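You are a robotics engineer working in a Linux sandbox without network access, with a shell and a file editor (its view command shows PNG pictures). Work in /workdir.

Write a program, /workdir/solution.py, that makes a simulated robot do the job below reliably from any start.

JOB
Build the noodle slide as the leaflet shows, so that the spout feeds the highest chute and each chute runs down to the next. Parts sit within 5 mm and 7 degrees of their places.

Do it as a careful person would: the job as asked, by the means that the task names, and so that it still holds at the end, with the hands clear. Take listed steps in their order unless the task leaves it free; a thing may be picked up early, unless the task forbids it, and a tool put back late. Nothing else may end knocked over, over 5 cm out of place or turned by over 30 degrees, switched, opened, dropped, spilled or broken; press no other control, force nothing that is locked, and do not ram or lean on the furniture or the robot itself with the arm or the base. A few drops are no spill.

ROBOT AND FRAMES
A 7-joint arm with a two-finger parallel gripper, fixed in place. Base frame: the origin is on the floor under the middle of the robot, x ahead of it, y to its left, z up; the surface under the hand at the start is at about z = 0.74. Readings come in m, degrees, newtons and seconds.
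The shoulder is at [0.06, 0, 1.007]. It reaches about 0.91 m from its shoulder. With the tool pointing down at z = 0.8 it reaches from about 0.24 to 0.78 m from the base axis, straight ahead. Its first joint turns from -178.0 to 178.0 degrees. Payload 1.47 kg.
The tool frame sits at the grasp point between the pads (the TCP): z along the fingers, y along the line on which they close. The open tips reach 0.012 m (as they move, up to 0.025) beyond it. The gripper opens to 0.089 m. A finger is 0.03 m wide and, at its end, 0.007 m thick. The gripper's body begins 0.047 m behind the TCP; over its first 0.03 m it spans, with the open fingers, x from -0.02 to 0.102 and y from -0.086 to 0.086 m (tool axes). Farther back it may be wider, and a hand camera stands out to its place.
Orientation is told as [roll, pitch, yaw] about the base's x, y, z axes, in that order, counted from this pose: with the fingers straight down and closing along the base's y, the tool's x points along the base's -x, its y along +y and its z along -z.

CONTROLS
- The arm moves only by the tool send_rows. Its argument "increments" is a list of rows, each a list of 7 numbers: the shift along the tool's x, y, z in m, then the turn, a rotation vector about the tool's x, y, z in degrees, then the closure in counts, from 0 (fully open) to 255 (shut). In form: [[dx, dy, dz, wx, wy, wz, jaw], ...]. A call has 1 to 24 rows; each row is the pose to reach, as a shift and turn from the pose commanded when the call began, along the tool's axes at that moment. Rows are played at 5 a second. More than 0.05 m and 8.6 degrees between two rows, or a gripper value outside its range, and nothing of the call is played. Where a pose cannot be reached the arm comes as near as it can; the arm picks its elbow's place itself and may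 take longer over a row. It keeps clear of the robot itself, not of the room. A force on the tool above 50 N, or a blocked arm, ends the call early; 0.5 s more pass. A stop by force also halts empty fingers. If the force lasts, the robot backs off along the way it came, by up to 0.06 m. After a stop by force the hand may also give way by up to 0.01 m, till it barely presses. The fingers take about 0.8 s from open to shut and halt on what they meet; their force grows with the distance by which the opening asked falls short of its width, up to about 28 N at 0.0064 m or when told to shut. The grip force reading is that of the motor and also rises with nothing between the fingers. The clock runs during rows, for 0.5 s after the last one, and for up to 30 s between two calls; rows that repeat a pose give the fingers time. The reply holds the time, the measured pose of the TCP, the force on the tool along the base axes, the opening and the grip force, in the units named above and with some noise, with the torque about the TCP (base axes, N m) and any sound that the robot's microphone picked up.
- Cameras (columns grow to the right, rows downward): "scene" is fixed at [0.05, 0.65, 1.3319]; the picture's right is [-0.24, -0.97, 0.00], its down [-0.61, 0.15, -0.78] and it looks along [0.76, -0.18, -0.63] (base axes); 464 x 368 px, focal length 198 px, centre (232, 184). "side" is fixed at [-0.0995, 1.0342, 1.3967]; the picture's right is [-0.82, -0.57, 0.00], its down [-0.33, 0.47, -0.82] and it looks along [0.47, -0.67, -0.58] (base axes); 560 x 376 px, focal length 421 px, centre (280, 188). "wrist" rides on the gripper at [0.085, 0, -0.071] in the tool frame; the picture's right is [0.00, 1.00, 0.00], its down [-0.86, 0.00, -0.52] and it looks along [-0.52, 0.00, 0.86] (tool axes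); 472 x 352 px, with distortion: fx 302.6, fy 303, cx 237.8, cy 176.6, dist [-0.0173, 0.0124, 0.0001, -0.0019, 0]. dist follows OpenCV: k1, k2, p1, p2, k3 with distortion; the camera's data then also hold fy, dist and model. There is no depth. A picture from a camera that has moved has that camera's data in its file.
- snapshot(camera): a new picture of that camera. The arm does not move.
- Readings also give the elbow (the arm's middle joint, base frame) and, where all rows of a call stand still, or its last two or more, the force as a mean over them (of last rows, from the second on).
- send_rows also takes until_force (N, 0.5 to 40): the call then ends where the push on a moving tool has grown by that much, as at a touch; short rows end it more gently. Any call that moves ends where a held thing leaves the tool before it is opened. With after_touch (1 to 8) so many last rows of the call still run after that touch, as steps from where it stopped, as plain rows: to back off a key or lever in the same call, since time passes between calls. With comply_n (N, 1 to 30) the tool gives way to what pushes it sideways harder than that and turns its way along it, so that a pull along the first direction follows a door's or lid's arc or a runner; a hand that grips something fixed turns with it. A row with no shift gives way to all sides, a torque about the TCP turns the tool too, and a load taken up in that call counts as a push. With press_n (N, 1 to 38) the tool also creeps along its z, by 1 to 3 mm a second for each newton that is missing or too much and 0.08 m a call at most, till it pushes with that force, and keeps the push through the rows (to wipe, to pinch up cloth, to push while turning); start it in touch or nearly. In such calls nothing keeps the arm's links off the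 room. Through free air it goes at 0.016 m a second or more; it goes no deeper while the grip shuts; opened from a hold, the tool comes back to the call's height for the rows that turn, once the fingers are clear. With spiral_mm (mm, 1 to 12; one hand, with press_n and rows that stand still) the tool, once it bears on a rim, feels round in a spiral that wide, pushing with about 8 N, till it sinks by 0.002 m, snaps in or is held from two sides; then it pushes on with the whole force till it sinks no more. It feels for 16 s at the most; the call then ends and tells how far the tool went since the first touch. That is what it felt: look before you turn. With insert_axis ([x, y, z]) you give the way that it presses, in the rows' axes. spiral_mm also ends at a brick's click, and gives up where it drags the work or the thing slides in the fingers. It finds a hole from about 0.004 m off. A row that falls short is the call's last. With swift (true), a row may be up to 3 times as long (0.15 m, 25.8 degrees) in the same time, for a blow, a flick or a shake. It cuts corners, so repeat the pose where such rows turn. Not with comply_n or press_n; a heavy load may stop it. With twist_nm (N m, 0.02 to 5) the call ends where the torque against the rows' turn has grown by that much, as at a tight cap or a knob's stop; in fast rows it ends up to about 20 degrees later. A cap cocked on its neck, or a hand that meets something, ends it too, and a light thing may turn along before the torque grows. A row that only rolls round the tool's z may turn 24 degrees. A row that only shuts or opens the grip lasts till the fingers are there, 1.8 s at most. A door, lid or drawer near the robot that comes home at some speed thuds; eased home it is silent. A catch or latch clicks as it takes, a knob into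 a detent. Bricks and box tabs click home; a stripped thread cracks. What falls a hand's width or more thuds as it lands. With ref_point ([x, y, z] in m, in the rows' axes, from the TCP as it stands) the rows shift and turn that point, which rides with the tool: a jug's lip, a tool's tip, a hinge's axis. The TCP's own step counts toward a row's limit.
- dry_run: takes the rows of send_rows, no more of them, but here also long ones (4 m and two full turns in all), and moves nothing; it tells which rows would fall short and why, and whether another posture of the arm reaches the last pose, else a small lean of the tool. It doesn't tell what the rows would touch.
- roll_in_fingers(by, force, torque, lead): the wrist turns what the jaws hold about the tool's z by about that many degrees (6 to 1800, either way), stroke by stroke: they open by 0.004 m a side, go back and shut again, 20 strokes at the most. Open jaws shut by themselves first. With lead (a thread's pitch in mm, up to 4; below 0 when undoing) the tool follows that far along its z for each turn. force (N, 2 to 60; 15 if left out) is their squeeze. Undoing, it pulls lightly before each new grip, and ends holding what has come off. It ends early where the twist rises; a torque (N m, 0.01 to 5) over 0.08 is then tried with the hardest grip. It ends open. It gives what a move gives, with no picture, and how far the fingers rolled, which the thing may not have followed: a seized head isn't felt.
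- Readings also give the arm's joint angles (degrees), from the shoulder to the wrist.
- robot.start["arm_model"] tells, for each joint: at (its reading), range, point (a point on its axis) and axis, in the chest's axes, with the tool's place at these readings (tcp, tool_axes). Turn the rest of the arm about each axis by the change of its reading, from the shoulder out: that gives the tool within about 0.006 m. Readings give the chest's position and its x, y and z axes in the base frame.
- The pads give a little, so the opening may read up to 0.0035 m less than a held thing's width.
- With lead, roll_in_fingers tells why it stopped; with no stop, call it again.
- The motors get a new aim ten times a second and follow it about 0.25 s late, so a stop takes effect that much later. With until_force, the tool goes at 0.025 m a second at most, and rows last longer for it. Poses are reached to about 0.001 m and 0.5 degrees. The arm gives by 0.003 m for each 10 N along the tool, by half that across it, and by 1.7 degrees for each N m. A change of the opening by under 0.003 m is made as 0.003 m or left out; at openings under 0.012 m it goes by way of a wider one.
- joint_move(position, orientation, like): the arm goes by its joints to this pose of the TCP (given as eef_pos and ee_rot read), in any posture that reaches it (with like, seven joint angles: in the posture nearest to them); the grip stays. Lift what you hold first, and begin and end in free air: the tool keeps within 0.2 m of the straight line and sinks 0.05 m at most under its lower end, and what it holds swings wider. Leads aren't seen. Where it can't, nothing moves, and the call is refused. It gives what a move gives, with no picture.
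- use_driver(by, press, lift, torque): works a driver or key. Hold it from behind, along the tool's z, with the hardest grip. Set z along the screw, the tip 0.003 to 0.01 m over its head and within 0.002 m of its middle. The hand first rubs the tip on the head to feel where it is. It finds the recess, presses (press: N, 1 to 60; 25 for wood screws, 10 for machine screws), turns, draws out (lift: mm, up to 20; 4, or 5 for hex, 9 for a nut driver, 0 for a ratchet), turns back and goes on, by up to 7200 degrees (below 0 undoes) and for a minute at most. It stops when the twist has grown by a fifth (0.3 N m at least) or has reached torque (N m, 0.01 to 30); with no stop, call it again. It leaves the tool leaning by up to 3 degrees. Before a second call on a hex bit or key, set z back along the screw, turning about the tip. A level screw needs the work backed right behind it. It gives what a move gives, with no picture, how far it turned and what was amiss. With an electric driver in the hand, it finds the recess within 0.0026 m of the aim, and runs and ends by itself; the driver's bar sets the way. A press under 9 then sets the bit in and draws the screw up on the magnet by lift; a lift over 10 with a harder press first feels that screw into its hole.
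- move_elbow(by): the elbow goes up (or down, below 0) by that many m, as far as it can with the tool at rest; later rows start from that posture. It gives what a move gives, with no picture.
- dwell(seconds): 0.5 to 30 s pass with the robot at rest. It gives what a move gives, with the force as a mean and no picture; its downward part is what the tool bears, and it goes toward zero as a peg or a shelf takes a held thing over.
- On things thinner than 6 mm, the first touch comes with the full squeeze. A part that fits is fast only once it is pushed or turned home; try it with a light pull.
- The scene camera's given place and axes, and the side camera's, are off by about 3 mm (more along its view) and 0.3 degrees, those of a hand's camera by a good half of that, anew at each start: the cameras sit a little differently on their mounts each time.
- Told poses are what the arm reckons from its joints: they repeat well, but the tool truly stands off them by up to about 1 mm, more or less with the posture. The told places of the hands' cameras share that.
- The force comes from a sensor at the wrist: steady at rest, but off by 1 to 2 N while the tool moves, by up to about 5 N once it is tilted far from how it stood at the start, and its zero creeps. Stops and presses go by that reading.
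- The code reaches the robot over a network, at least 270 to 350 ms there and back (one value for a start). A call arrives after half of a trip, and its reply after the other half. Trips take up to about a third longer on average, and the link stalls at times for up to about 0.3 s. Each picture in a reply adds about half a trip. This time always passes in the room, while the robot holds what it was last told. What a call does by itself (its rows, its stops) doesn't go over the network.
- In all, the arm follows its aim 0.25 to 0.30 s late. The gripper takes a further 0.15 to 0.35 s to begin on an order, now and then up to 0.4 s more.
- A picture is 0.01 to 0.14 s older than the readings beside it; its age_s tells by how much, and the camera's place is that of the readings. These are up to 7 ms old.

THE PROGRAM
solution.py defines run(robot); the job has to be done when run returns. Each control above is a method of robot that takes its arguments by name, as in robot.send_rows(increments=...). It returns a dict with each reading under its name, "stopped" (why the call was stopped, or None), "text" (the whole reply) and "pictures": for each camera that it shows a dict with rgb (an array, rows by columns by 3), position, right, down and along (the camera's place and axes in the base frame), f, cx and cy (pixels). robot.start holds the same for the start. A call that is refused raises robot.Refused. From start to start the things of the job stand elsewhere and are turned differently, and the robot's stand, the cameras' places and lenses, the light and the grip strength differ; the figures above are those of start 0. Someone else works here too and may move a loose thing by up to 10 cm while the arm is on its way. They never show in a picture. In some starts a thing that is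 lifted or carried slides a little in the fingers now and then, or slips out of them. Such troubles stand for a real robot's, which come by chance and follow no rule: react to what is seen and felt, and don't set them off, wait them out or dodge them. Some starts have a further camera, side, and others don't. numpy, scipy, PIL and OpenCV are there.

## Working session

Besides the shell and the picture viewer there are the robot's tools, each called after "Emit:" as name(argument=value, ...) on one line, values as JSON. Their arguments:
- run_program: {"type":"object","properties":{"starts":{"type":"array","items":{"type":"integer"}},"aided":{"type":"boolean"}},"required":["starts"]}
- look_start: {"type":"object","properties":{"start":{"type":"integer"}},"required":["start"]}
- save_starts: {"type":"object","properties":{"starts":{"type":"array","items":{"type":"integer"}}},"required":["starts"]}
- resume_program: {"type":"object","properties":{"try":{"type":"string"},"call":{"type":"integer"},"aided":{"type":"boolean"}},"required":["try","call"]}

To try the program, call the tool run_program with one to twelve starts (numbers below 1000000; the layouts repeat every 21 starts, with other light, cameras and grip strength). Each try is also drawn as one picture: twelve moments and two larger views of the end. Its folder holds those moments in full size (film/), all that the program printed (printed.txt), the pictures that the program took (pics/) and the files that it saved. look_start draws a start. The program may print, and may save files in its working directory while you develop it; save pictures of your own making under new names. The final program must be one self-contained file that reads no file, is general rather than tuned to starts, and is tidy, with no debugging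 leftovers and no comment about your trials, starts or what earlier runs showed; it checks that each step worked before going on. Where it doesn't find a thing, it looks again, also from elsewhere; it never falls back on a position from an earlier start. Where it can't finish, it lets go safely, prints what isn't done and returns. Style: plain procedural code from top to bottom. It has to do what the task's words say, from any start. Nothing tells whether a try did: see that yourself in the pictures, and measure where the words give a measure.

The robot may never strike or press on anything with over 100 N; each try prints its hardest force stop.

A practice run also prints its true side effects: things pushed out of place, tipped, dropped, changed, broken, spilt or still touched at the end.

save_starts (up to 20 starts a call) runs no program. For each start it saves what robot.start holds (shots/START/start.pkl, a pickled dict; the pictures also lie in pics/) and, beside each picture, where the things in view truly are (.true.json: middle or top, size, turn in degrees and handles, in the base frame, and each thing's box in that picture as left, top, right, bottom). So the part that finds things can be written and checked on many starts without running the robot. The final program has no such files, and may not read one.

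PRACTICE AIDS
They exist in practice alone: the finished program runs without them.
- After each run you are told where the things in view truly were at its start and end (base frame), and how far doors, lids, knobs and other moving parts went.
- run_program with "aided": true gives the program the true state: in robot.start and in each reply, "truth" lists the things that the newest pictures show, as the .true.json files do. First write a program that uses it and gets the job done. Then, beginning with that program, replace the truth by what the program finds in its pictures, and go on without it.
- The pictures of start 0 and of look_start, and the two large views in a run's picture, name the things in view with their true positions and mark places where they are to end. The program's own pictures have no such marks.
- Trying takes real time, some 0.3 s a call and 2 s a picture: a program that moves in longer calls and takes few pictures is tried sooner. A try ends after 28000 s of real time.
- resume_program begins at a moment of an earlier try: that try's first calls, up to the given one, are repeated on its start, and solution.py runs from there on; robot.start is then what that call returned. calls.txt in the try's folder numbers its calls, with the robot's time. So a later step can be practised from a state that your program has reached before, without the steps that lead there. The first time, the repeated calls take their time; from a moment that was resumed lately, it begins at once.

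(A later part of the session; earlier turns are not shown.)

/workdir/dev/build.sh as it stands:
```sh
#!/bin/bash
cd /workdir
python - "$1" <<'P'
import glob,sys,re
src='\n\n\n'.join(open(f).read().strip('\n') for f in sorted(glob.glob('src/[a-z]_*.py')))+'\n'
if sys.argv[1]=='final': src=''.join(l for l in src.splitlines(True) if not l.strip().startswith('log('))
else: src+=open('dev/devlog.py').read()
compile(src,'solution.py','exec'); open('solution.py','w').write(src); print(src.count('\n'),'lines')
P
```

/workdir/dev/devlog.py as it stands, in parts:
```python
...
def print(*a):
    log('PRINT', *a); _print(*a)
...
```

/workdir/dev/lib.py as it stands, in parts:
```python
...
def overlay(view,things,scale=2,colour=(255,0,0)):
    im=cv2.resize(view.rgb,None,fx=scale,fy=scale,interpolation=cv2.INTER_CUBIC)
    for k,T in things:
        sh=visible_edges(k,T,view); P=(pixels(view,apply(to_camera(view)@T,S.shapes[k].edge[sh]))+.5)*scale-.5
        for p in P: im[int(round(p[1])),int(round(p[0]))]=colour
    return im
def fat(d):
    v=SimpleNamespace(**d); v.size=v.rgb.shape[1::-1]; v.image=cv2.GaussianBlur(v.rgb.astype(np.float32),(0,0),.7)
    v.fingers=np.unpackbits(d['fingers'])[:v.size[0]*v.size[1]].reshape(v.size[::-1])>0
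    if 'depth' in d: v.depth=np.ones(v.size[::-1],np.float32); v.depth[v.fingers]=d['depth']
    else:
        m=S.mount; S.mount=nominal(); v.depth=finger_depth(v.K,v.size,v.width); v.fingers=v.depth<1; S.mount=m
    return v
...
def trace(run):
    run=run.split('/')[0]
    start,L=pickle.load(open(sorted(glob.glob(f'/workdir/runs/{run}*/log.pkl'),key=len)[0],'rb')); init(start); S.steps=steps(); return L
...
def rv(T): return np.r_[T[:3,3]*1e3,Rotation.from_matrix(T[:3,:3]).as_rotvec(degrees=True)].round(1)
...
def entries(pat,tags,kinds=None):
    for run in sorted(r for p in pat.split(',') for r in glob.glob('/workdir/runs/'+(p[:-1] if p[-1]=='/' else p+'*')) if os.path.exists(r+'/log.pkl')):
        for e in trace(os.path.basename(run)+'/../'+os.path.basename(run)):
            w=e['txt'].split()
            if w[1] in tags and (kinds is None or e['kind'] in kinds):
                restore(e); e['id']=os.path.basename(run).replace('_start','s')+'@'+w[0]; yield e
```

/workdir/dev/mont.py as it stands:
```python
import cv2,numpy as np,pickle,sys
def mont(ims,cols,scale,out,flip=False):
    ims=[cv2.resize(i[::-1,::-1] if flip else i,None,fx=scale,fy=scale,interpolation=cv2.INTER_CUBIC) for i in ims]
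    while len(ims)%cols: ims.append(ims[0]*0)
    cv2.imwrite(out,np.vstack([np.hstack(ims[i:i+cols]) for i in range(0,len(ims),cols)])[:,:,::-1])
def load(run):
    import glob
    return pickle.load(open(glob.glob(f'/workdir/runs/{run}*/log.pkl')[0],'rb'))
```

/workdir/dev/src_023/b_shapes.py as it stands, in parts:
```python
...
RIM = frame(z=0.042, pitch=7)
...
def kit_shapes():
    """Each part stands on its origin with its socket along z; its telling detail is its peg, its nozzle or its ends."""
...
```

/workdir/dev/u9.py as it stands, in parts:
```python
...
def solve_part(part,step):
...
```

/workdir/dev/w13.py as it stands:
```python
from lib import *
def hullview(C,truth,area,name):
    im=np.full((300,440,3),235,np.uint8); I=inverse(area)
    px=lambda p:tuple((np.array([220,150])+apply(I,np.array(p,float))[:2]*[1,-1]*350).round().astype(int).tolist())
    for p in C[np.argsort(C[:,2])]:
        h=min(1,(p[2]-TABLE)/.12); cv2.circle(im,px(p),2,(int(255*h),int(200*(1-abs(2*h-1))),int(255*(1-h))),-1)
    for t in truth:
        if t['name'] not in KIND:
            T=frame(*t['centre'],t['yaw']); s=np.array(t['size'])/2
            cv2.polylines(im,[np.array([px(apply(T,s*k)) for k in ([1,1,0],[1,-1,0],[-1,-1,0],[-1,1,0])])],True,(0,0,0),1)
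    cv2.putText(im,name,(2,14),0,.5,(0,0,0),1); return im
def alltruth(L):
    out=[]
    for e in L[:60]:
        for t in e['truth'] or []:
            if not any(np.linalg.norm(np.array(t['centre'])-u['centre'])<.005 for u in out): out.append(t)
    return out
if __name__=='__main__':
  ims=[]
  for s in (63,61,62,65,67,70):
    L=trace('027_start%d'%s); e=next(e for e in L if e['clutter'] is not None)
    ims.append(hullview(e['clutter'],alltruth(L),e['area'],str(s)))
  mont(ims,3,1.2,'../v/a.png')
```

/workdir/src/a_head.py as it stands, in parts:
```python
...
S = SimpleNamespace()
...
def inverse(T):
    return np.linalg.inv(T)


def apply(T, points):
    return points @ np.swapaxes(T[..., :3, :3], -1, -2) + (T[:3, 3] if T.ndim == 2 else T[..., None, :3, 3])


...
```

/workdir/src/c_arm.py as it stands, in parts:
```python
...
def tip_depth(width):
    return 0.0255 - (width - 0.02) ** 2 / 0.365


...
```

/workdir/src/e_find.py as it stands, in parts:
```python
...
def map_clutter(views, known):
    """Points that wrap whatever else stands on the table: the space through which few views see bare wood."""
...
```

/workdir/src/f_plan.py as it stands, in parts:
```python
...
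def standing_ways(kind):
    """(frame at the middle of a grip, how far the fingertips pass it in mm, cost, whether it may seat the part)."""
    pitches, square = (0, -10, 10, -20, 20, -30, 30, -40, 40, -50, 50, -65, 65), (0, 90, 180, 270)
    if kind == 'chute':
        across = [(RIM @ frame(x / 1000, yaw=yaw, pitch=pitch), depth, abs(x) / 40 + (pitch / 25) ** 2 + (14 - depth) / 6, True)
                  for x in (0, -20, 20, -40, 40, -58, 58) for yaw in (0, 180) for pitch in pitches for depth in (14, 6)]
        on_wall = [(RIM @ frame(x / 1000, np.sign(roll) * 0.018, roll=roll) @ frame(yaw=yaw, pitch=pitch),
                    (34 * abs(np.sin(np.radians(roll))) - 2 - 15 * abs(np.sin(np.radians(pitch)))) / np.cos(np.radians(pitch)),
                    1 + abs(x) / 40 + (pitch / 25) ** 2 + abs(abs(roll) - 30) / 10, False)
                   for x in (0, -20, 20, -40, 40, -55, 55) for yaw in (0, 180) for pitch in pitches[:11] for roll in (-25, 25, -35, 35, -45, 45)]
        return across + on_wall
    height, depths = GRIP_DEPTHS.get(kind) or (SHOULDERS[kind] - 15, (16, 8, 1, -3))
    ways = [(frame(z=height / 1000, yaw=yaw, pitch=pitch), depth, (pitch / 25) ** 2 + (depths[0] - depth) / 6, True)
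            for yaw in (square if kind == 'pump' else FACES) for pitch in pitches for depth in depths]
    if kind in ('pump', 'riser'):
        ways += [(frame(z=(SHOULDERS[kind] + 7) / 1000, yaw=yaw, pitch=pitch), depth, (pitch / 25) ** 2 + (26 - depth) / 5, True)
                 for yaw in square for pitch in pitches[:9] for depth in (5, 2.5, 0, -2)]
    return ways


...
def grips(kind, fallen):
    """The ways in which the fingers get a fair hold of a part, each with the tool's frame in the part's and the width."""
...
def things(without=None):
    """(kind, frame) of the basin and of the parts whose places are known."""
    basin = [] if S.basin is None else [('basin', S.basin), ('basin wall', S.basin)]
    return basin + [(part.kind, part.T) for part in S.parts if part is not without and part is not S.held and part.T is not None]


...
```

```bash
cd /workdir; cat src/h_job.py; cat dev/w16.py dev/u9.py
```

```text
# ---------------------------------------------------------------- picking and putting

IN_HAND = [0.003, 0.0008, 0.003, 0.02, 0.1, 0.05]


def pads_frame(T):
    """A frame between the pads with y along the closing line and z as near as can be to the part's axis."""
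    axes = tool() @ frame(z=0.012)
    x = unit(np.cross(axes[:3, 1], T[:3, 2]) + 0.01 * axes[:3, 0])
    axes[:3, 0], axes[:3, 2] = x, np.cross(x, axes[:3, 1])
    return axes


def approach(part, step, direct):
    """Takes the open hand to the part and looks closely; plans anew till the plan suits what it sees."""
    for look in range(4):
        before = part.T
        plan = (tilt_of(before) <= 8 and plan_move(part, step, direct, False)) or plan_move(part, step, direct, True)
        if not plan:
            raise Hemmed(f'no way to take the {part.kind}')
        log('==', step.name, 'seat' if plan.seating else 'move', 'price %.1f grip %.1f' % (plan.price, plan.grip.cost))
        set_jaw(min(plan.grip.opening, FULL_OPEN * (1 - S.jaw / 255)))
        if not travel(before @ plan.grip.at @ frame(z=-APPROACH), plan.q, world()):
            S.tried.append(before @ plan.grip.at)
            raise Trouble(f'no way to the {part.kind}')
        set_jaw(plan.grip.opening)
        view = snap()
        refit(part, [view], ON_TABLE if upright(before) else PROPPED)
        log('near', part=part, T=part.T, view=view)
        if part.T is None:
            doubt(part, before)
            raise Trouble(f'the {part.kind} is not where it was')
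        if direct and part.place is not None:
            return None
        if np.linalg.norm((part.T - before)[:3, 3]) < 0.008 and angle_between(part.T, before) < 7:
            S.tried.append(before @ plan.grip.at)
            return plan
    raise Trouble(f'the {part.kind} is not seen clearly')


def still_there(part):
    """Whether a new picture shows the part where it was."""
    view, others = snap(), things(part)
    T = fit(part.kind, part.T, [view], SNUG, others, reaches=(8, *FINE))
    log('there %.2f' % confidence(part.kind, T, [view], others), part=part, T=T, view=view)
    return confidence(part.kind, T, [view], others) > 0.34


def pick(part, grip):
    """Grips the part, measures how it sits in the fingers and lifts it."""
    goal, others = part.T @ grip.at, things(part)
    for gap in (0.045, 0):
        line(goal @ frame(z=-gap), 0.01, until_force=6)
        if (inverse(goal) @ tool())[2, 3] < -gap - 0.003 or not still_there(part):
            line(goal @ frame(z=-APPROACH))
            raise Trouble(f'the {part.kind} is not where it was')
    set_jaw(0)
    width = S.reading['grip_width']
    if abs(width - grip.width) > 0.005:
        log('width %.1f/%.1f' % (width * 1e3, grip.width * 1e3))
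        set_jaw(grip.opening)
        raise Trouble(f'the fingers missed the {part.kind}')
    view, T = snap(), shifted(part.T, tool()[:3, 1] * ((tool() - goal)[:3, 3] @ tool()[:3, 1]))
    axes = pads_frame(T)
    T = fit(part.kind, T, [view], [0.003, 0.0015, 0.001, 0.005, 0.005, 0.12], others, axes)
    seen = fit(part.kind, T, [view], IN_HAND if grip.seats else IN_HAND[:3] + [0.1] * 3, others, axes)
    T = seen if confidence(part.kind, seen, [view], others) > confidence(part.kind, T, [view], others) + 0.05 else T
    part.in_hand, part.bias, part.width, S.held = inverse(tool()) @ T, inverse(seen) @ T, width, part
    part.place, part.moves = None, part.moves + 1
    S.clutter = S.clutter[cKDTree(skin_of([(part.kind, T)])[:, :2]).query(S.clutter[:, :2])[0] > 0.015]
    log('held %.2f w %.1f/%.1f' % (confidence(part.kind, seen, [view], others), width * 1e3, grip.width * 1e3), 'moved' * (T is seen), part=part, T=T, view=view, bias=part.bias)
    line(shifted(S.aim, [0, 0, LIFT]), 0.006)


def slides(kind, T, axes, view):
    """The frames, slid and pivoted from T between the pads, that lay most of the part's edges on edges in the picture."""
    model, camera = S.shapes[kind], to_camera(view)
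    edges = cv2.Canny(view.image.astype(np.uint8), 14, 28, L2gradient=True) > 0
    gy, gx = np.gradient(view.image, axis=(0, 1))
    heading = np.arctan2(2 * (gx * gy).sum(2), (gx * gx - gy * gy).sum(2))
    near = np.array([np.exp(-0.5 * (ndimage.distance_transform_edt(~(edges & (np.cos(heading - k * np.pi / 6) > 0.8))) / 2.5) ** 2)
                     for k in range(12)])
    shifts, found = np.mgrid[-0.015:0.016:0.0015, 0:1, -0.006:0.005:0.0015].reshape(3, -1).T @ axes[:3, :3].T, []
    for pitch in range(-60, 61, 3):
        for z in (-0.024, -0.012, 0, 0.012):
            at = axes @ frame(z=z, pitch=pitch) @ inverse(axes) @ T
            shown = visible_edges(kind, at, view)[::2]
            points = apply(camera @ at, model.edge[shown])
            along = pixels(view, apply(camera @ at, model.edge[shown] + 1e-4 * model.along[shown])) - pixels(view, points)
            sector = (np.arctan2(along[:, 0], -along[:, 1]) * 12 / np.pi).round().astype(int) % 12
            points = points + (shifts @ camera[:3, :3].T)[:, None]
            spots = np.clip(pixels(view, points).round().astype(int), 0, np.array(view.size) - 1)
            merit = ((near[sector, spots[..., 1], spots[..., 0]] - 0.4) * in_picture(view, points)).sum(1)
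            found.append((merit.max(), shifted(at, shifts[merit.argmax()])))
    return [at for _, at in heapq.nlargest(8, found, lambda option: option[0])]


def between_pads(part, T):
    """Whether a part in this frame would fill the gap between the pads."""
    x, y, z = apply(inverse(tool()) @ T, S.shapes[part.kind].skin).T
    inside = y[(abs(x) < 0.016) & (z < tip_depth(part.width) + 0.001) & (z > -0.03)]
    return len(inside) > 3 and np.ptp(inside) > part.width - 0.003


def evidence(kind, T, view, others):
    score, count = edge_score(kind, T, [view], others)
    return (score - 0.25) * np.sqrt(count)


def look_in_hand(part, view):
    """Measures anew how the part sits in the fingers; returns how far it has slid (m)."""
    before = tool() @ part.in_hand
    axes, others = pads_frame(before), things()
    guess = before @ inverse(part.bias)
    options = [fit(part.kind, guess, [view], IN_HAND, others, axes, FINE)]
    options += [fit(part.kind, T, [view], IN_HAND, others, axes, (8, *FINE)) for T in slides(part.kind, guess, axes, view)]
    seen = max(options, key=lambda T: evidence(part.kind, T, view, others) + (0.5 if T is options[0] else 0 if between_pads(part, T) else -9))
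    after = seen @ part.bias
    part.in_hand = inverse(tool()) @ after
    skin = S.shapes[part.kind].skin
    slid = np.linalg.norm(apply(after, skin) - apply(before, skin), axis=1).max()
    log('hand %.2f slid %.1f' % (confidence(part.kind, seen, [view], others), slid * 1e3), part=part, T=after, view=view)
    return slid


def go_over(part, goals):
    """Carries the held part to just over the easiest of the goals; returns which."""
    cloud = world()
    tools = np.array(goals) @ inverse(part.in_hand)
    q, cost = reach(tools, HOVER, RETREAT)
    cost += abs(q[0, :, 6] - joints()[6]) / 200
    for k in np.flatnonzero(np.isfinite(cost)):
        cost[k] += crowding(q[:, k], part.width + RELEASE, cloud, 0.001)
    for k in np.argsort(cost)[:min(3, np.isfinite(cost).sum())]:
        hovers = np.array([shifted(tools[k], [0, 0, HOVER + more]) for more in (0.016, 0.008, 0)])
        over, ok = solve(hovers, q[1, k], 12)
        if travel(hovers[ok.argmax()], over[ok.argmax()], cloud):
            return k
    raise Trouble(f'no way to put down the {part.kind}')


def gap_under(part, goal):
    return (tool() @ part.in_hand)[2, 3] - goal[2, 3]


def lower(part, goal, height):
    """Brings the held part to this height over the goal, and from there down till it touches; returns whether it did."""
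    end = goal @ inverse(part.in_hand)
    touched = (line(shifted(end, [0, 0, height + 0.006]), 0.005, until_force=5)
               or line(shifted(end, [0, 0, -0.009]), 0.003, until_force=4))
    log('gap %.1f' % (gap_under(part, goal) * 1e3), '' if touched else 'NO TOUCH')
    return touched


def press(part, force, rows, turn=0):
    """Presses the held part downward, giving way sideways, while it turns by some degrees about its axis."""
    up = tool()[2, :3]
    increments = [[0, 0, 0, *(up * turn * min(1, k / 3)).tolist(), S.jaw] for k in range(1, rows + 1)]
    take_reading(S.robot.send_rows(increments=increments, press_n=force, comply_n=1.5, insert_axis=(-up).tolist(),
                                   ref_point=part.in_hand[:3, 3].tolist()))


def ease_in(part, goal, depth):
    """Lets the lead-in of the seat guide the part home under a light push, turning it a little to and fro."""
    lever = np.linalg.norm(((tool() @ part.in_hand) - pads_frame(goal))[:2, 3])
    for turn in (0, 3.5, -7, 10.5, -14):
        press(part, float(np.clip(0.2 / (lever + 0.001), 3, 8)), 14 if turn == 0 else 9, turn)
        log('press %.1f: %.1f' % (turn, gap_under(part, goal) * 1e3), ((inverse(goal) @ tool() @ part.in_hand)[:2, 3] * 1e3).round(1))
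        if gap_under(part, goal) < depth / 2:
            press(part, float(np.clip(0.2 / (lever + 0.001), 3, 8)), 4)
            break
        if gap_under(part, goal) > depth + 0.002:
            break
    press(part, 1, 6)


def let_go(part, T):
    """Opens the fingers, draws them back and looks where the part has ended."""
    part.T, S.held = T, None
    set_jaw(part.width + RELEASE)
    line(S.aim @ frame(z=-RETREAT), 0.008)
    view = snap()
    if bottom(part.kind, T) > TABLE + 0.004 and (basin := fit_basin(S.basin, [view])) is not None:
        part.T = basin @ inverse(S.basin) @ T
        set_basin(basin)
    refit(part, [view], ON_TABLE if upright(T) else PROPPED)
    log('put', part=part, T=part.T, view=view)


def seat(part, step):
    """Seats the held part in its place; where it does not go in, looks again and tries a little to the side."""
    depth = {'strainer': 0.007, 'pump': 0.011}.get(part.kind, 0.014)
    asides = [np.zeros(3), *circle(0.0025, 0, 5)[[0, 2, 4, 1, 3]]]
    for attempt in range(10):
        place = step.places[go_over(part, S.basin @ step.places)]
        view = snap()
        slid = look_in_hand(part, view)
        basin = fit_basin(S.basin, [view])
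        if basin is None:
            raise Trouble('the basin is not where it was')
        set_basin(basin)
        if slid > 0.005:
            continue
        goal = S.basin @ place
        if not lower(part, shifted(goal, asides.pop(0)), depth):
            line(shifted(tool(), [0, 0, HOVER]))
            raise Trouble(f'nothing bears the {part.kind} at its place')
        if 0.003 < gap_under(part, goal) < depth + 0.004:
            ease_in(part, goal, depth)
        look_in_hand(part, snap())
        if gap_under(part, goal) < max(0.004, depth / 2) and tilt_of(tool() @ part.in_hand) < 8:
            return let_go(part, goal)
        line(shifted(tool(), [0, 0, max(0.008, HOVER - gap_under(part, goal))]), 0.006)
        if not asides:
            break
    raise Trouble(f'the {part.kind} does not go in')


def set_down(part, goals):
    """Puts the held part on the table in one of these frames."""
    for attempt in range(3):
        goal = goals[go_over(part, goals)]
        if look_in_hand(part, snap()) < 0.004:
            break
    lower(part, goal, 0.006)
    let_go(part, goal)


def free_hand():
    """Gets rid of a held part gently: on a free spot if there is a way to one, else on whatever lies below."""
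    for rests in ([(0, 0)], RESTS[S.held.kind]) if S.held else ():
        for spot in islice(free_spots(S.held, tool()[:3, 3]), 3):
            try:
                return set_down(S.held, rests_at(S.held, tool() @ S.held.in_hand, spot, rests))
            except Trouble as trouble:
                print(trouble)
                if not S.held:
                    return
    if S.held:
        part, S.held = S.held, None
        line(shifted(tool(), [0, 0, TABLE + 0.03 - tool()[2, 3]]), 0.015, until_force=5)
        set_jaw(part.width + 0.015)
        part.T = None


# ---------------------------------------------------------------- the job

def seated(step):
    """The part that sits in a step's place, if any."""
    return next((part for part in S.parts if part.kind == step.kind and part.place is not None
                 and np.allclose(part.place[:3, 3], step.places[0][:3, 3])), None)


def move(part, direct):
    """Moves a part once: into its place if direct and if that can be done, or else to where it can be gripped better."""
    step = next(step for step in S.steps if step.kind == part.kind and (seated(step) is part or not seated(step)))
    S.focus = part.T[:3, 3]
    plan = approach(part, step, direct)
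    if plan:
        pick(part, plan.grip)
        S.focus = None
        seat(part, step) if plan.seating else set_down(part, [plan.goal])
        if part.T is None or (plan.seating and part.place is None):
            raise Trouble(f'the {part.kind} did not stay in its place')


def strokes(part):
    """Short level ways that take a part away from the things beside it, the best first."""
    skin, cloud = apply(part.T, S.shapes[part.kind].skin[::4]), world(part).data
    beside, ways = cKDTree(cloud[cloud[:, 2] > skin[:, 2].min() + 0.005]), circle(0.028, 0, 16)
    start, half, end = (np.array([beside.query(skin + way * share)[0].min() for way in ways]) for share in (0, 0.5, 1))
    inland = apply(inverse(S.area), skin.mean(0) + ways)[:, 1] > TABLE_FRONT + 0.04
    return [ways[k] for k in np.argsort(-end) if inland[k] and half[k] > start[k] + 0.003 and end[k] > start[k] + 0.008]


def drag(part):
    """Draws a low part toward open space with the tips of the shut fingers on its top; returns whether there was a way."""
    skin, cloud = apply(part.T, S.shapes[part.kind].skin), world(part)
    top = skin[(skin[:, 2] - 0.2 * np.linalg.norm((skin - skin.mean(0))[:, :2], axis=1)).argmax()]
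    for stroke in strokes(part) if np.ptp(skin[:, 2]) < 0.06 else ():
        tools = np.array([frame(*top, np.degrees(np.arctan2(stroke[1], stroke[0])) + yaw, pitch, roll) @ DOWN @ frame(z=-tip_depth(0))
                          for yaw in (0, 180) for pitch in (0, -10, 10) for roll in (0, -20, 20, -40, 40)])
        (q, cost), (ends, more) = reach(tools, HOVER, APPROACH), reach(shifted(tools, stroke), HOVER, RETREAT)
        cost += more + (180 - tilt_of(tools)) / 10
        for k in np.flatnonzero(np.isfinite(cost)):
            cost[k] += crowding(q[:, k], 0, cloud, 0.002) + crowding(ends[:, k], 0, cloud, 0.002)
        if np.isfinite(cost.min()):
            goal = tools[cost.argmin()]
            set_jaw(0)
            if travel(goal @ frame(z=-APPROACH), q[2, cost.argmin()], world()):
                if not line(shifted(goal, [0, 0, 0.012]), 0.01, until_force=5) and line(shifted(goal, [0, 0, -0.008]), 0.003, until_force=3):
                    line(shifted(S.aim, stroke), 0.003, press_n=3, insert_axis=(-goal[2, :3]).tolist())
                log('drag', (stroke * 1e3).round(), part=part, T=part.T)
                line(S.aim @ frame(z=-RETREAT), 0.008)
                part.T = None
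                take_stock(top)
                return True
    return False


def make_room(part):
    """One move that helps a hemmed-in part into the open: its own, a drag, a neighbour's, or undoing the last step."""
    footprint = cKDTree(apply(part.T, S.shapes[part.kind].skin)[:, :2])
    near = [other for other in S.parts if other is not part and other.T is not None
            and footprint.query(apply(other.T, S.shapes[other.kind].skin)[:, :2])[0].min() < 0.07]
    movers = [part] + sorted((other for other in near if other.place is None), key=lambda other: footprint.query(other.T[:2, 3])[0])
    if any(other.place is not None for other in near):
        movers.append(next(filter(None, map(seated, reversed(S.steps)))))
    for mover in movers:
        try:
            move(mover, False)
            S.hemmed = None if mover is part else part
            return
        except Hemmed:
            if mover is part and drag(part):
                return
    doubt(part, part.T)
    raise Trouble(f'no way to take the {part.kind}')


def do_step(step):
    """Makes the next move toward a step."""
    if S.hemmed and S.hemmed.T is not None and S.hemmed.place is None:
        return make_room(S.hemmed)
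    loose = [part for part in S.parts if part.kind == step.kind and part.T is not None and part.place is None]
    if not loose:
        raise Trouble(f'no {step.kind} in sight')
    part = min(loose, key=lambda part: np.linalg.norm(part.T[:2, 3] - S.shoulder[:2]))
    try:
        S.hemmed = None
        move(part, True)
    except Hemmed:
        S.hemmed = part


def start_up(robot):
    S.robot, S.reading, S.jaw, S.held, S.focus, S.hemmed = robot, robot.start, 0, None, None, None
    S.arm = {key: np.array(value, float) for key, value in robot.start['arm_model'].items()}
    S.chest = np.array(robot.start['chest position'])
    S.shoulder = S.chest + S.arm['point'][1]
    S.mount, S.trim = inverse(tool()) @ camera_frame(robot.start['pictures']['wrist']), np.eye(4)
    S.aim, S.shapes, S.steps = tool(), kit_shapes(), steps()
    S.sights = {kind: sight_table(kind) for kind in RESTS}
    S.basin, S.clutter, S.floor, S.surveyed = None, np.zeros((1, 3)), TABLE, False
    S.parts, S.mirages, S.tried = [], [], []


def run(robot):
    start_up(robot)
    troubles, unsure, checked = 0, False, False
    for turn in range(70):
        try:
            free_hand()
            if not S.surveyed:
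                first_look()
            elif unsure:
                take_stock(tool()[:3, 3] if S.focus is None else S.focus)
            step, unsure = next((step for step in S.steps if not seated(step)), None), False
            if step:
                checked = False
                do_step(step)
            elif checked:
                break
            else:
                take_stock(S.basin[:3, 3])
                checked = True
        except Trouble as trouble:
            print(trouble)
            troubles, unsure = troubles + 1, True
            if troubles > 10:
                break
    try:
        free_hand()
        rise()
    except Trouble as trouble:
        print(trouble)
    missing = [step.name for step in S.steps if not seated(step)]
    print('not done: ' + ', '.join(missing) if missing else 'the noodle slide is built')
    log('end')
from w13 import *
trace('027_start61')
G=grips('chute',False); print(len(G),len(standing_ways('chute')))
import collections
ims=[]
for g in G:
    a=inverse(RIM)@g.at
    if not g.seats and abs(apply(a,np.array([0,0,tip_depth(g.width)]))[0])<.002 and abs(a[0,2])<.01 and a[0,0]<0: print(rv(a),round(g.width*1e3,1))
print(collections.Counter((g.seats,round(g.width*1e3)) for g in G))
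for s in (63,61,62,65,67,70):
    L=trace('027_start%d'%s); e=next(e for e in L if e['clutter'] is not None); restore(e)
    C=map_clutter([fat(v) for v in e['views'][:-4]],things()[1:]); im=hullview(C,alltruth(L),e['area'],str(s))
    for p in skin_of(things())[::5]: cv2.circle(im,tuple((np.array([220,150])+apply(inverse(e['area']),p)[:2]*[1,-1]*350).round().astype(int).tolist()),0,(90,90,90),-1)
    ims.append(im)
mont(ims,3,1.1,'../v/a.png')
from lib import *
S.shapes=kit_shapes(); S.mirages=[]; S.tried=[]
def solve_part(part,step):
    out=[]
    for k in range(5):
        t0=time.time()
        p=(tilt_of(part.T)<=8 and plan_move(part,step,True,False)) or plan_move(part,step,True,True)
        if not p: out.append('FAIL(%s %.0fs)'%(LOG[-1][5:],time.time()-t0)); return out
        dt=time.time()-t0
        out.append(('S' if p.seating else 'M%d'%tilt_of(p.goal))+':%.1f'%p.price+('/%.0fs'%dt if dt>2.5 else ''))
        part.T=p.goal; part.moves+=1
        if p.seating: part.place=inverse(S.basin)@p.goal; break
    return out
if __name__=='__main__':
  for e in entries(sys.argv[1],('survey',)):
    for p in S.parts: p.moves=0
    res=[]
    for step in S.steps:
        part=min([p for p in S.parts if p.kind==step.kind and p.place is None],key=lambda p:np.linalg.norm(p.T[:2,3]-S.shoulder[:2]))
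        res.append('>'.join(solve_part(part,step)))
    print(e['id'][:6],' '.join(res),flush=True)
  for k in RESTS: t0=time.time(); n=len(grips(k,False)),len(grips(k,True)); print(k,n,'%.0f'%(time.time()-t0),end='; ')
```

```bash
cd /workdir; cat dev/ed.py; sed -i 's/RIM @ frame(x \/ 1000, np.sign(roll) \* 0.018, roll=roll)/RIM @ frame(x \/ 1000, -np.sign(roll) * 0.018, roll=roll)/' src/f_plan.py; dev/build.sh dev; cat dev/lib.py; cd dev; cat > x1.py <<'E'
from lib import *
S.shapes=kit_shapes()
trace('027_start61')
G=grips('chute',False); print(len(G),len(standing_ways('chute')))
import collections
for g in G:
    a=inverse(RIM)@g.at
    if not g.seats and abs(apply(a,np.array([0,0,tip_depth(g.width)]))[0])<.002 and abs(a[0,2])<.01 and a[0,0]<0: print(rv(a),round(g.width*1e3,1))
print(collections.Counter((g.seats,round(g.width*1e3)) for g in G))
E
python3 x1.py
```

```text
def sub(f,a,b):
    f='/workdir/src/'+f; s=open(f).read(); assert s.count(a)==1,(f,a,s.count(a)); open(f,'w').write(s.replace(a,b))
def between(f,a,b,new):
    f='/workdir/src/'+f; s=open(f).read(); i=s.index(a); j=s.index(b,i) if b else len(s); open(f,'w').write(s[:i]+new+s[j:])
1749 lines
import sys,glob,pickle,time,os
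sys.path.insert(0,'/workdir/dev')
from mont import *
for f in sorted(glob.glob('/workdir/src/[a-z]_*.py')):
    exec(compile(open(f).read(),f,'exec'))
np.set_printoptions(suppress=True,precision=4,linewidth=200)
LOG=[]
def log(*a,**k): LOG.append(" ".join(map(str,a)))
KIND={'short post':'short post','medium post':'medium post','tall post':'tall post','bamboo chute':'chute','noodle strainer':'strainer','water pump':'pump','riser pipe':'riser','spout head':'spout','slide basin':'basin'}
def init(start):
    S.reading=start; S.jaw=0; S.floor=TABLE
    S.arm={k:np.array(v,float) for k,v in start['arm_model'].items()}; S.chest=np.array(start['chest position']); S.shoulder=S.chest+S.arm['point'][1]
    S.mount=inverse(tool())@camera_frame(start['pictures']['wrist']); S.trim=np.eye(4)
    if not hasattr(S,'shapes'): S.shapes=kit_shapes()
def survey_data(s):
    L=pickle.load(open(glob.glob(f'/workdir/runs/01[123]_start{s}/log.pkl')[0],'rb'))
    init(L[0][1])
    views=[make_view(r['pictures']['wrist'],FULL_OPEN) for n,r in L[1:]]
    for v,(n,r) in zip(views,L[1:]): v.name=n
    truth=[]
    for n,r in L[::-1]:
        tr=r['truth']
        if any(t['name']=='slide basin' for t in tr): break
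    for t in tr:
        k=KIND.get(t['name'])
        if k:
            m=t['centre']; T=frame(m[0],m[1],TABLE,yaw=t['yaw'])
            if k=='spout': T=T@frame(-0.018)
            truth.append((k,T))
    return L,views,truth
def render(view,things):
    lab=np.full(view.size[::-1],255,np.uint8); tris=[];cols=[]
    for k,T in things:
        for kk in ([k,'basin wall'] if k=='basin' else [k]):
            t=apply(to_camera(view)@T,S.shapes[kk].triangles); keep=(np.linalg.det(t)<0)&(t[...,2].min(1)>.03)
            tris.append(t[keep]); cols.append(S.shapes[kk].colours[keep]+(100 if kk=='basin wall' else 0))
    tris=np.vstack(tris); cols=np.concatenate(cols)
    d=np.linalg.norm(tris.mean(1),axis=1)+(cols>=100)*10
    P=(pixels(view,tris)*16).round().astype(np.int32)
    for i in np.argsort(-d): cv2.fillConvexPoly(lab,P[i],int(cols[i]%100),cv2.LINE_8,4)
    return lab
def overlay(view,things,scale=2,colour=(255,0,0)):
    im=cv2.resize(view.rgb,None,fx=scale,fy=scale,interpolation=cv2.INTER_CUBIC)
    for k,T in things:
        sh=visible_edges(k,T,view); P=(pixels(view,apply(to_camera(view)@T,S.shapes[k].edge[sh]))+.5)*scale-.5
        for p in P: im[int(round(p[1])),int(round(p[0]))]=colour
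    return im
def fat(d):
    v=SimpleNamespace(**d); v.size=v.rgb.shape[1::-1]; v.image=cv2.GaussianBlur(v.rgb.astype(np.float32),(0,0),.7)
    v.fingers=np.unpackbits(d['fingers'])[:v.size[0]*v.size[1]].reshape(v.size[::-1])>0
    if 'depth' in d: v.depth=np.ones(v.size[::-1],np.float32); v.depth[v.fingers]=d['depth']
    else:
        m=S.mount; S.mount=nominal(); v.depth=finger_depth(v.K,v.size,v.width); v.fingers=v.depth<1; S.mount=m
    return v
def nominal():
    m=S.mount.copy(); m[:3,3]=.085,0,-.0705; return m
def rigid(e):
    v=fat(e['view'])
    if 'depth' not in e['view']: v.told=tool()@nominal()
    return v
def trace(run):
    run=run.split('/')[0]
    start,L=pickle.load(open(sorted(glob.glob(f'/workdir/runs/{run}*/log.pkl'),key=len)[0],'rb')); init(start); S.steps=steps(); return L
def restore(e):
    S.clutter=e["clutter"] if e.get("clutter") is not None else getattr(S,"clutter",np.zeros((1,3)))
    S.reading=e['reading']; S.basin=e['basin']; S.trim=e['trim']; S.cast=e['cast']; S.area=e['area']; S.held=None
    S.parts=[SimpleNamespace(kind=k,T=T,place=p) for k,T,p in e['parts']]
    if e['held']:
        S.held=min([p for p in S.parts if p.kind==e['held'][0] and p.place is None and p.T is not None],key=lambda p:0); S.held.in_hand=e['held'][1]
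def rv(T): return np.r_[T[:3,3]*1e3,Rotation.from_matrix(T[:3,:3]).as_rotvec(degrees=True)].round(1)
MID={'short post': (0, 0, .032), 'medium post': (0, 0, .0535), 'tall post': (0, 0, .075), 'riser': (0, 0, .083), 'pump': (0, 0, .027), 'strainer': (0, 0, .024), 'spout': (.018, 0, .016), 'chute': (0, 0, .026)}
def true_T(e,kind,near):
    c=[t for t in e['truth'] if KIND.get(t['name'])==kind]
    if not c: return None,None
    t=min(c,key=lambda t:np.linalg.norm(t['centre']-apply(near,np.array(MID[kind]))))
    return frame(*t['centre'],t['yaw'])@frame(*-np.array(MID[kind])),t['tilt']
def errs(kind,T,G):
    per=360 if kind in('chute','spout') else 90
    return ((apply(T,np.array(MID[kind]))-apply(G,np.array(MID[kind])))*1e3).round(1), 0 if kind=='strainer' else round((yaw_of(T)-yaw_of(G)+per/2)%per-per/2)
def entries(pat,tags,kinds=None):
    for run in sorted(r for p in pat.split(',') for r in glob.glob('/workdir/runs/'+(p[:-1] if p[-1]=='/' else p+'*')) if os.path.exists(r+'/log.pkl')):
        for e in trace(os.path.basename(run)+'/../'+os.path.basename(run)):
            w=e['txt'].split()
            if w[1] in tags and (kinds is None or e['kind'] in kinds):
                restore(e); e['id']=os.path.basename(run).replace('_start','s')+'@'+w[0]; yield e
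943 1288
[   0.    24.5   10.7    0.  -175.7   39. ] 4.6
[   0.   -24.5   10.7   -0.  -175.7  -39. ] 4.5
Counter({(True, 40): 293, (False, 5): 218, (False, 6): 216, (False, 8): 156, (False, 4): 50, (False, 7): 6, (False, 12): 2, (False, 9): 2})
```

```bash
cd /workdir/dev; grep -h "held.* w [0-9]\.[0-9]/" ../runs/02*/trace.txt | cut -c1-150 | head; cat > x2.py <<'E'
from u9 import *
for e in entries(sys.argv[1],('survey',)):
    for p in S.parts: p.moves=0
    if 'views' in e and e['views']: S.clutter=map_clutter([fat(v) for v in e['views'][:-4]],things()[1:])
    res=[]
    for step in S.steps:
        part=min([p for p in S.parts if p.kind==step.kind and p.place is None],key=lambda p:np.linalg.norm(p.T[:2,3]-S.shoulder[:2]))
        res.append('>'.join(solve_part(part,step)))
    print(e['id'][:6],' '.join(res),flush=True)
E
export OMP_NUM_THREADS=1; (timeout 550 python3 x2.py 022 > /tmp/a.txt 2>&1 &  timeout 550 python3 x2.py 027 > /tmp/b.txt 2>&1; wait); cat /tmp/a.txt /tmp/b.txt
```

```text
1092 held 0.76 w 3.6/3.8  err [0, 2, 0] yaw -0 tilt 85/85
1060 held 0.67 w 3.5/3.8  err [0, 1, -1] yaw 0 tilt 85/85
 715 held 0.72 w 3.4/3.8  err [0, -2, 1] yaw 0 tilt 85/85
 808 held 0.81 w 3.6/3.8  err [-1, 0, 0] yaw 0 tilt 85/85
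1193 held 0.80 w 3.5/3.8  err [1, -1, 0] yaw 0 tilt 85/85
022s42 S:0.6 S:5.3 S:0.9 S:0.0 S:0.1 S:1.1/3s S:2.9 M0:10.0>S:0.2 S:4.6/3s S:4.1
022s43 S:1.5/3s S:4.2 S:1.2 S:0.0 S:0.1 S:2.9 S:0.2 S:4.1 S:3.5 S:2.4
022s44 S:0.6 S:4.2 S:1.1 S:0.0 S:0.1 S:0.1 S:0.6 S:2.8 S:2.5 S:2.3
022s45 S:0.6 S:6.8 S:3.1/4s S:0.0 S:0.1 S:1.7 S:1.1 M0:9.7>S:0.3 S:3.5 S:2.3
022s46 S:0.6 S:5.5 S:2.0/3s S:0.0 S:0.1 S:1.2 S:2.4 M0:8.8>S:0.3 S:4.6 S:3.7
022s47 S:0.6 S:4.4 S:1.0 S:0.2 S:0.1 S:0.3 S:0.2 S:6.2 S:2.2 S:1.5
022s48 S:1.7 S:6.5 S:2.4/3s S:0.0 S:0.4 S:0.3 M0:7.6>S:0.3 M0:10.4>S:1.3 S:10.6/5s M0:13.1>S:5.3
022s49 S:0.6 S:4.5 S:2.7/3s S:0.0 S:0.1 S:0.3 S:0.7 M0:8.6>S:0.1 S:3.7 S:2.7
022s50 S:1.5/3s S:4.2/3s S:0.9 S:0.4 S:0.1 S:0.7 S:0.3 S:1.9 S:2.2 S:3.4
022s51 S:0.6 S:6.9 S:1.1 S:0.0 S:0.6 S:3.3 M0:9.5>S:0.9 S:5.0 S:9.1/5s S:5.1
022s52 S:0.6 S:4.5 S:0.9 S:0.0 S:0.1 S:0.5 S:0.2 S:1.2 S:3.7 S:2.8
022s53 S:0.6 S:4.3 S:1.1 S:1.1 S:0.1 S:3.9 S:1.8 S:2.2 S:3.5 S:3.1
027s60 S:0.6 S:5.2 S:1.0/3s S:0.0 S:0.1 S:3.7/3s S:2.4 M0:8.9/3s>S:0.2 S:4.6/3s S:5.8
027s61 S:0.6 S:6.8 S:0.9 S:0.0 S:0.4 S:0.4 M0:8.1>S:0.3 M0:9.8>S:0.6 S:9.2/6s S:4.9
027s62 S:0.6 S:4.5 S:1.9/3s S:0.0 S:0.1 S:0.4 S:1.3 M0:9.5>S:0.3 S:3.5 S:2.3
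027s63 S:0.6 S:5.2 S:0.9 S:0.0 S:0.1 S:1.0 S:2.8 M0:9.0>S:0.2 S:4.6 S:4.1
027s64 S:1.6/3s S:4.2 S:1.2 S:0.0 S:0.1 S:2.8 S:0.2 S:4.2 S:3.5 S:2.5
027s65 S:0.6 S:4.2 S:1.1 S:0.0 S:0.1 S:0.1 S:0.6 S:2.8 S:2.5/3s S:2.2
027s66 S:0.6 S:6.7 S:3.1/4s S:0.0 S:0.1 S:1.7 S:1.1 M0:9.6>S:0.3 S:3.5 S:2.3
027s67 S:0.6 S:5.4 S:2.0/3s S:0.7 S:0.1 S:1.2 S:2.2 M0:8.6>S:0.3 S:4.4 S:3.7
027s68 S:0.6 S:4.3 S:1.5 S:0.2 S:0.1 S:0.3 S:0.2 S:6.2 S:2.2 S:1.5
027s69 S:1.5 S:6.5 S:2.5/3s S:0.0 S:0.4 S:0.3 M0:7.6>S:0.3 M0:10.4>S:1.3 S:9.3/4s M0:13.8>S:5.3
027s70 S:0.6 S:4.4 S:1.0 S:0.0 S:0.1 S:0.3 S:0.7 M0:8.5>S:0.1 S:3.7 S:2.7
027s71 S:1.6 S:4.2/3s S:0.9 S:0.4 S:0.1 S:0.7 S:0.3 S:1.8 S:2.2 S:3.4
```

```bash
cd /workdir; ls runs | sed 's/_start.*//' | uniq -c | tr '\n' ' '; for r in runs/02[2-7]_*; do grep -H " hand " $r/trace.txt | awk '{for(i=1;i<=NF;i++) if($i=="slid" && $(i+1)>6) print}' | sed 's/runs\///;s/\/trace.txt//' | cut -c1-120; done; cat dev/devlog.py
```

```text
      1 003       1 004       1 005       1 006       1 007       1 008       1 009       2 010       2 011      10 012       9 013       1 014       1 015       1 016       6 017       1 018       6 019      12 020       6 021      12 022       6 023       2 024       1 025       1 026      12 027 022_start42: 508 hand 0.58 slid 9.5 err [0, -1, 1] yaw -0 tilt 3/3
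022_start47: 577 hand 0.65 slid 6.5 err [1, -2, 0] yaw -0 tilt 4/4
022_start48: 199 hand 0.70 slid 7.8 err [0, 1, 0] yaw -0 tilt 3/4
022_start48: 530 hand 0.66 slid 17.2 err [-2, -10, 1] yaw 0 tilt 6/2
023_start54: 267 hand 0.76 slid 6.3 err [0, 0, 0] yaw 0 tilt 2/3
027_start61: 440 hand 0.44 slid 10.4 err [-2, 1, -1] yaw 1 tilt 5/9
027_start61: 448 hand 0.57 slid 58.0 err [9, 7, -27] yaw -9 tilt 20/7
027_start61: 460 hand 0.45 slid 56.5 err [5, 3, -1] yaw 1 tilt 19/21
027_start61: 470 hand 0.57 slid 55.8 err [8, 9, -26] yaw -9 tilt 19/7
027_start63: 902 hand 0.63 slid 7.7 err [0, -1, 0] yaw -1 tilt 0/0
027_start63:1204 hand 0.66 slid 20.8 err [3, -4, 5] yaw -3 tilt 26/1
027_start63:1213 hand 0.69 slid 25.6 err [-3, -1, 5] yaw 1 tilt 34/25
027_start63:1222 hand 0.69 slid 25.1 err [1, -3, 6] yaw -2 tilt 33/14
027_start66: 577 hand 0.58 slid 8.6 err [-1, 0, -1] yaw -1 tilt 4/4
027_start66: 627 hand 0.53 slid 16.6 err [1, -1, -1] yaw -1 tilt 8/13
027_start66: 712 hand 0.60 slid 6.9 err [-1, -3, -1] yaw 1 tilt 3/1
027_start68: 543 hand 0.62 slid 6.2 err [0, 0, 0] yaw 0 tilt 0/0
027_start70: 396 hand 0.72 slid 13.1 err [-1, 0, 0] yaw -0 tilt 7/7


# ---- dev logging
import pickle, time as _time
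LOGS = []
_KIND = {'chute': 'bamboo chute', 'strainer': 'noodle strainer', 'pump': 'water pump', 'riser': 'riser pipe', 'spout': 'spout head'}
_MID = {'short post': (0, 0, .032), 'medium post': (0, 0, .0535), 'tall post': (0, 0, .075), 'riser': (0, 0, .083), 'pump': (0, 0, .027), 'strainer': (0, 0, .024), 'spout': (.018, 0, .016), 'chute': (0, 0, .026)}
def _slim(v): return dict(rgb=v.rgb, told=v.told, K=v.K, depth=v.depth.astype(np.float16)[v.fingers], fingers=np.packbits(v.fingers))
def log(*a, quiet=False, part=None, T=None, view=None, views=None, **more):
    txt = ' '.join(str(x) for x in a)[:150]
    truth = getattr(S, 'truth', None)
    if part is not None and T is not None and truth:
        m = apply(T, np.array(_MID[part.kind])); c = [t for t in truth if t['name'] == _KIND.get(part.kind, part.kind)]
        if c:
            t = min(c, key=lambda t: np.linalg.norm(t['centre'] - m)); per = 360 if part.kind in ('chute', 'spout') else 90
            txt += ' err %s yaw %.0f tilt %.0f/%d' % (((m - t['centre']) * 1e3).round().astype(int).tolist(), (yaw_of(T) - t['yaw'] + per / 2) % per - per / 2, tilt_of(T), t['tilt'])
    txt = '%4.0f ' % S.reading['time'] + txt
    LOGS.append(dict(txt=txt, quiet=quiet, kind=part and part.kind, T=T, view=view and _slim(view), views=views and [_slim(v) for v in views], more=more, truth=truth,
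                     reading={k: v for k, v in S.reading.items() if k not in ('pictures', 'text', 'truth', 'arm_model')}, basin=S.basin, trim=S.trim, cast=getattr(S, 'cast', None),
                     area=getattr(S, 'area', None), clutter=S.clutter if views else None, held=S.held and (S.held.kind, S.held.in_hand), parts=[(p.kind, p.T, p.place) for p in S.parts]))
    open('trace.txt', 'a').write(txt + '\n')
class _Robot:
    def __init__(s, r): s.r = r; s.start = r.start; s.Refused = r.Refused
    def __getattr__(s, name):
        def f(**k):
            out = getattr(s.r, name)(**k)
            if out.get('truth'): S.truth = out['truth']
            if out.get('stopped') and 'until_force' not in k: open('trace.txt', 'a').write('STOP %s %s\n' % (name, out['stopped']))
            return out
        return f
_run = run
_print = print
def print(*a):
    log('PRINT', *a); _print(*a)
def run(robot):
    t0 = _time.process_time()
    try: _run(_Robot(robot))
    finally:
        pickle.dump((robot.start, LOGS), open('log.pkl', 'wb')); _print('cpu %.0f' % (_time.process_time() - t0))grep: runs/024_start39/trace.txt: No such file or directory
grep: runs/024_start40/trace.txt: No such file or directory
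grep: runs/026_start40/trace.txt: No such file or directory
```

```bash
cd /workdir; grep -n "" runs/027_start63/trace.txt | awk -F: '$1>0' | grep -v " line \| option \| ways \| plan \| snug" | sed -n '/1150 /,/1290 /p' | cut -c1-140 | head -50; cd dev; cat > x3.py <<'E'
from lib import *
ims=[]
for e in entries('027_start63',('held','hand','put')):
    t=int(e['txt'].split()[0])
    if 1185<t<1245:
        v=fat(e['view']); im=overlay(v,[(e['kind'],e['T'])],1) if e['T'] is not None else v.rgb.copy()
        cv2.putText(im,e['txt'][:40],(5,15),0,.5,(0,0,255),1); ims.append(im)
mont(ims,3,1,'../v/a.png')
E
python3 x3.py
```

```text
(no output)
```

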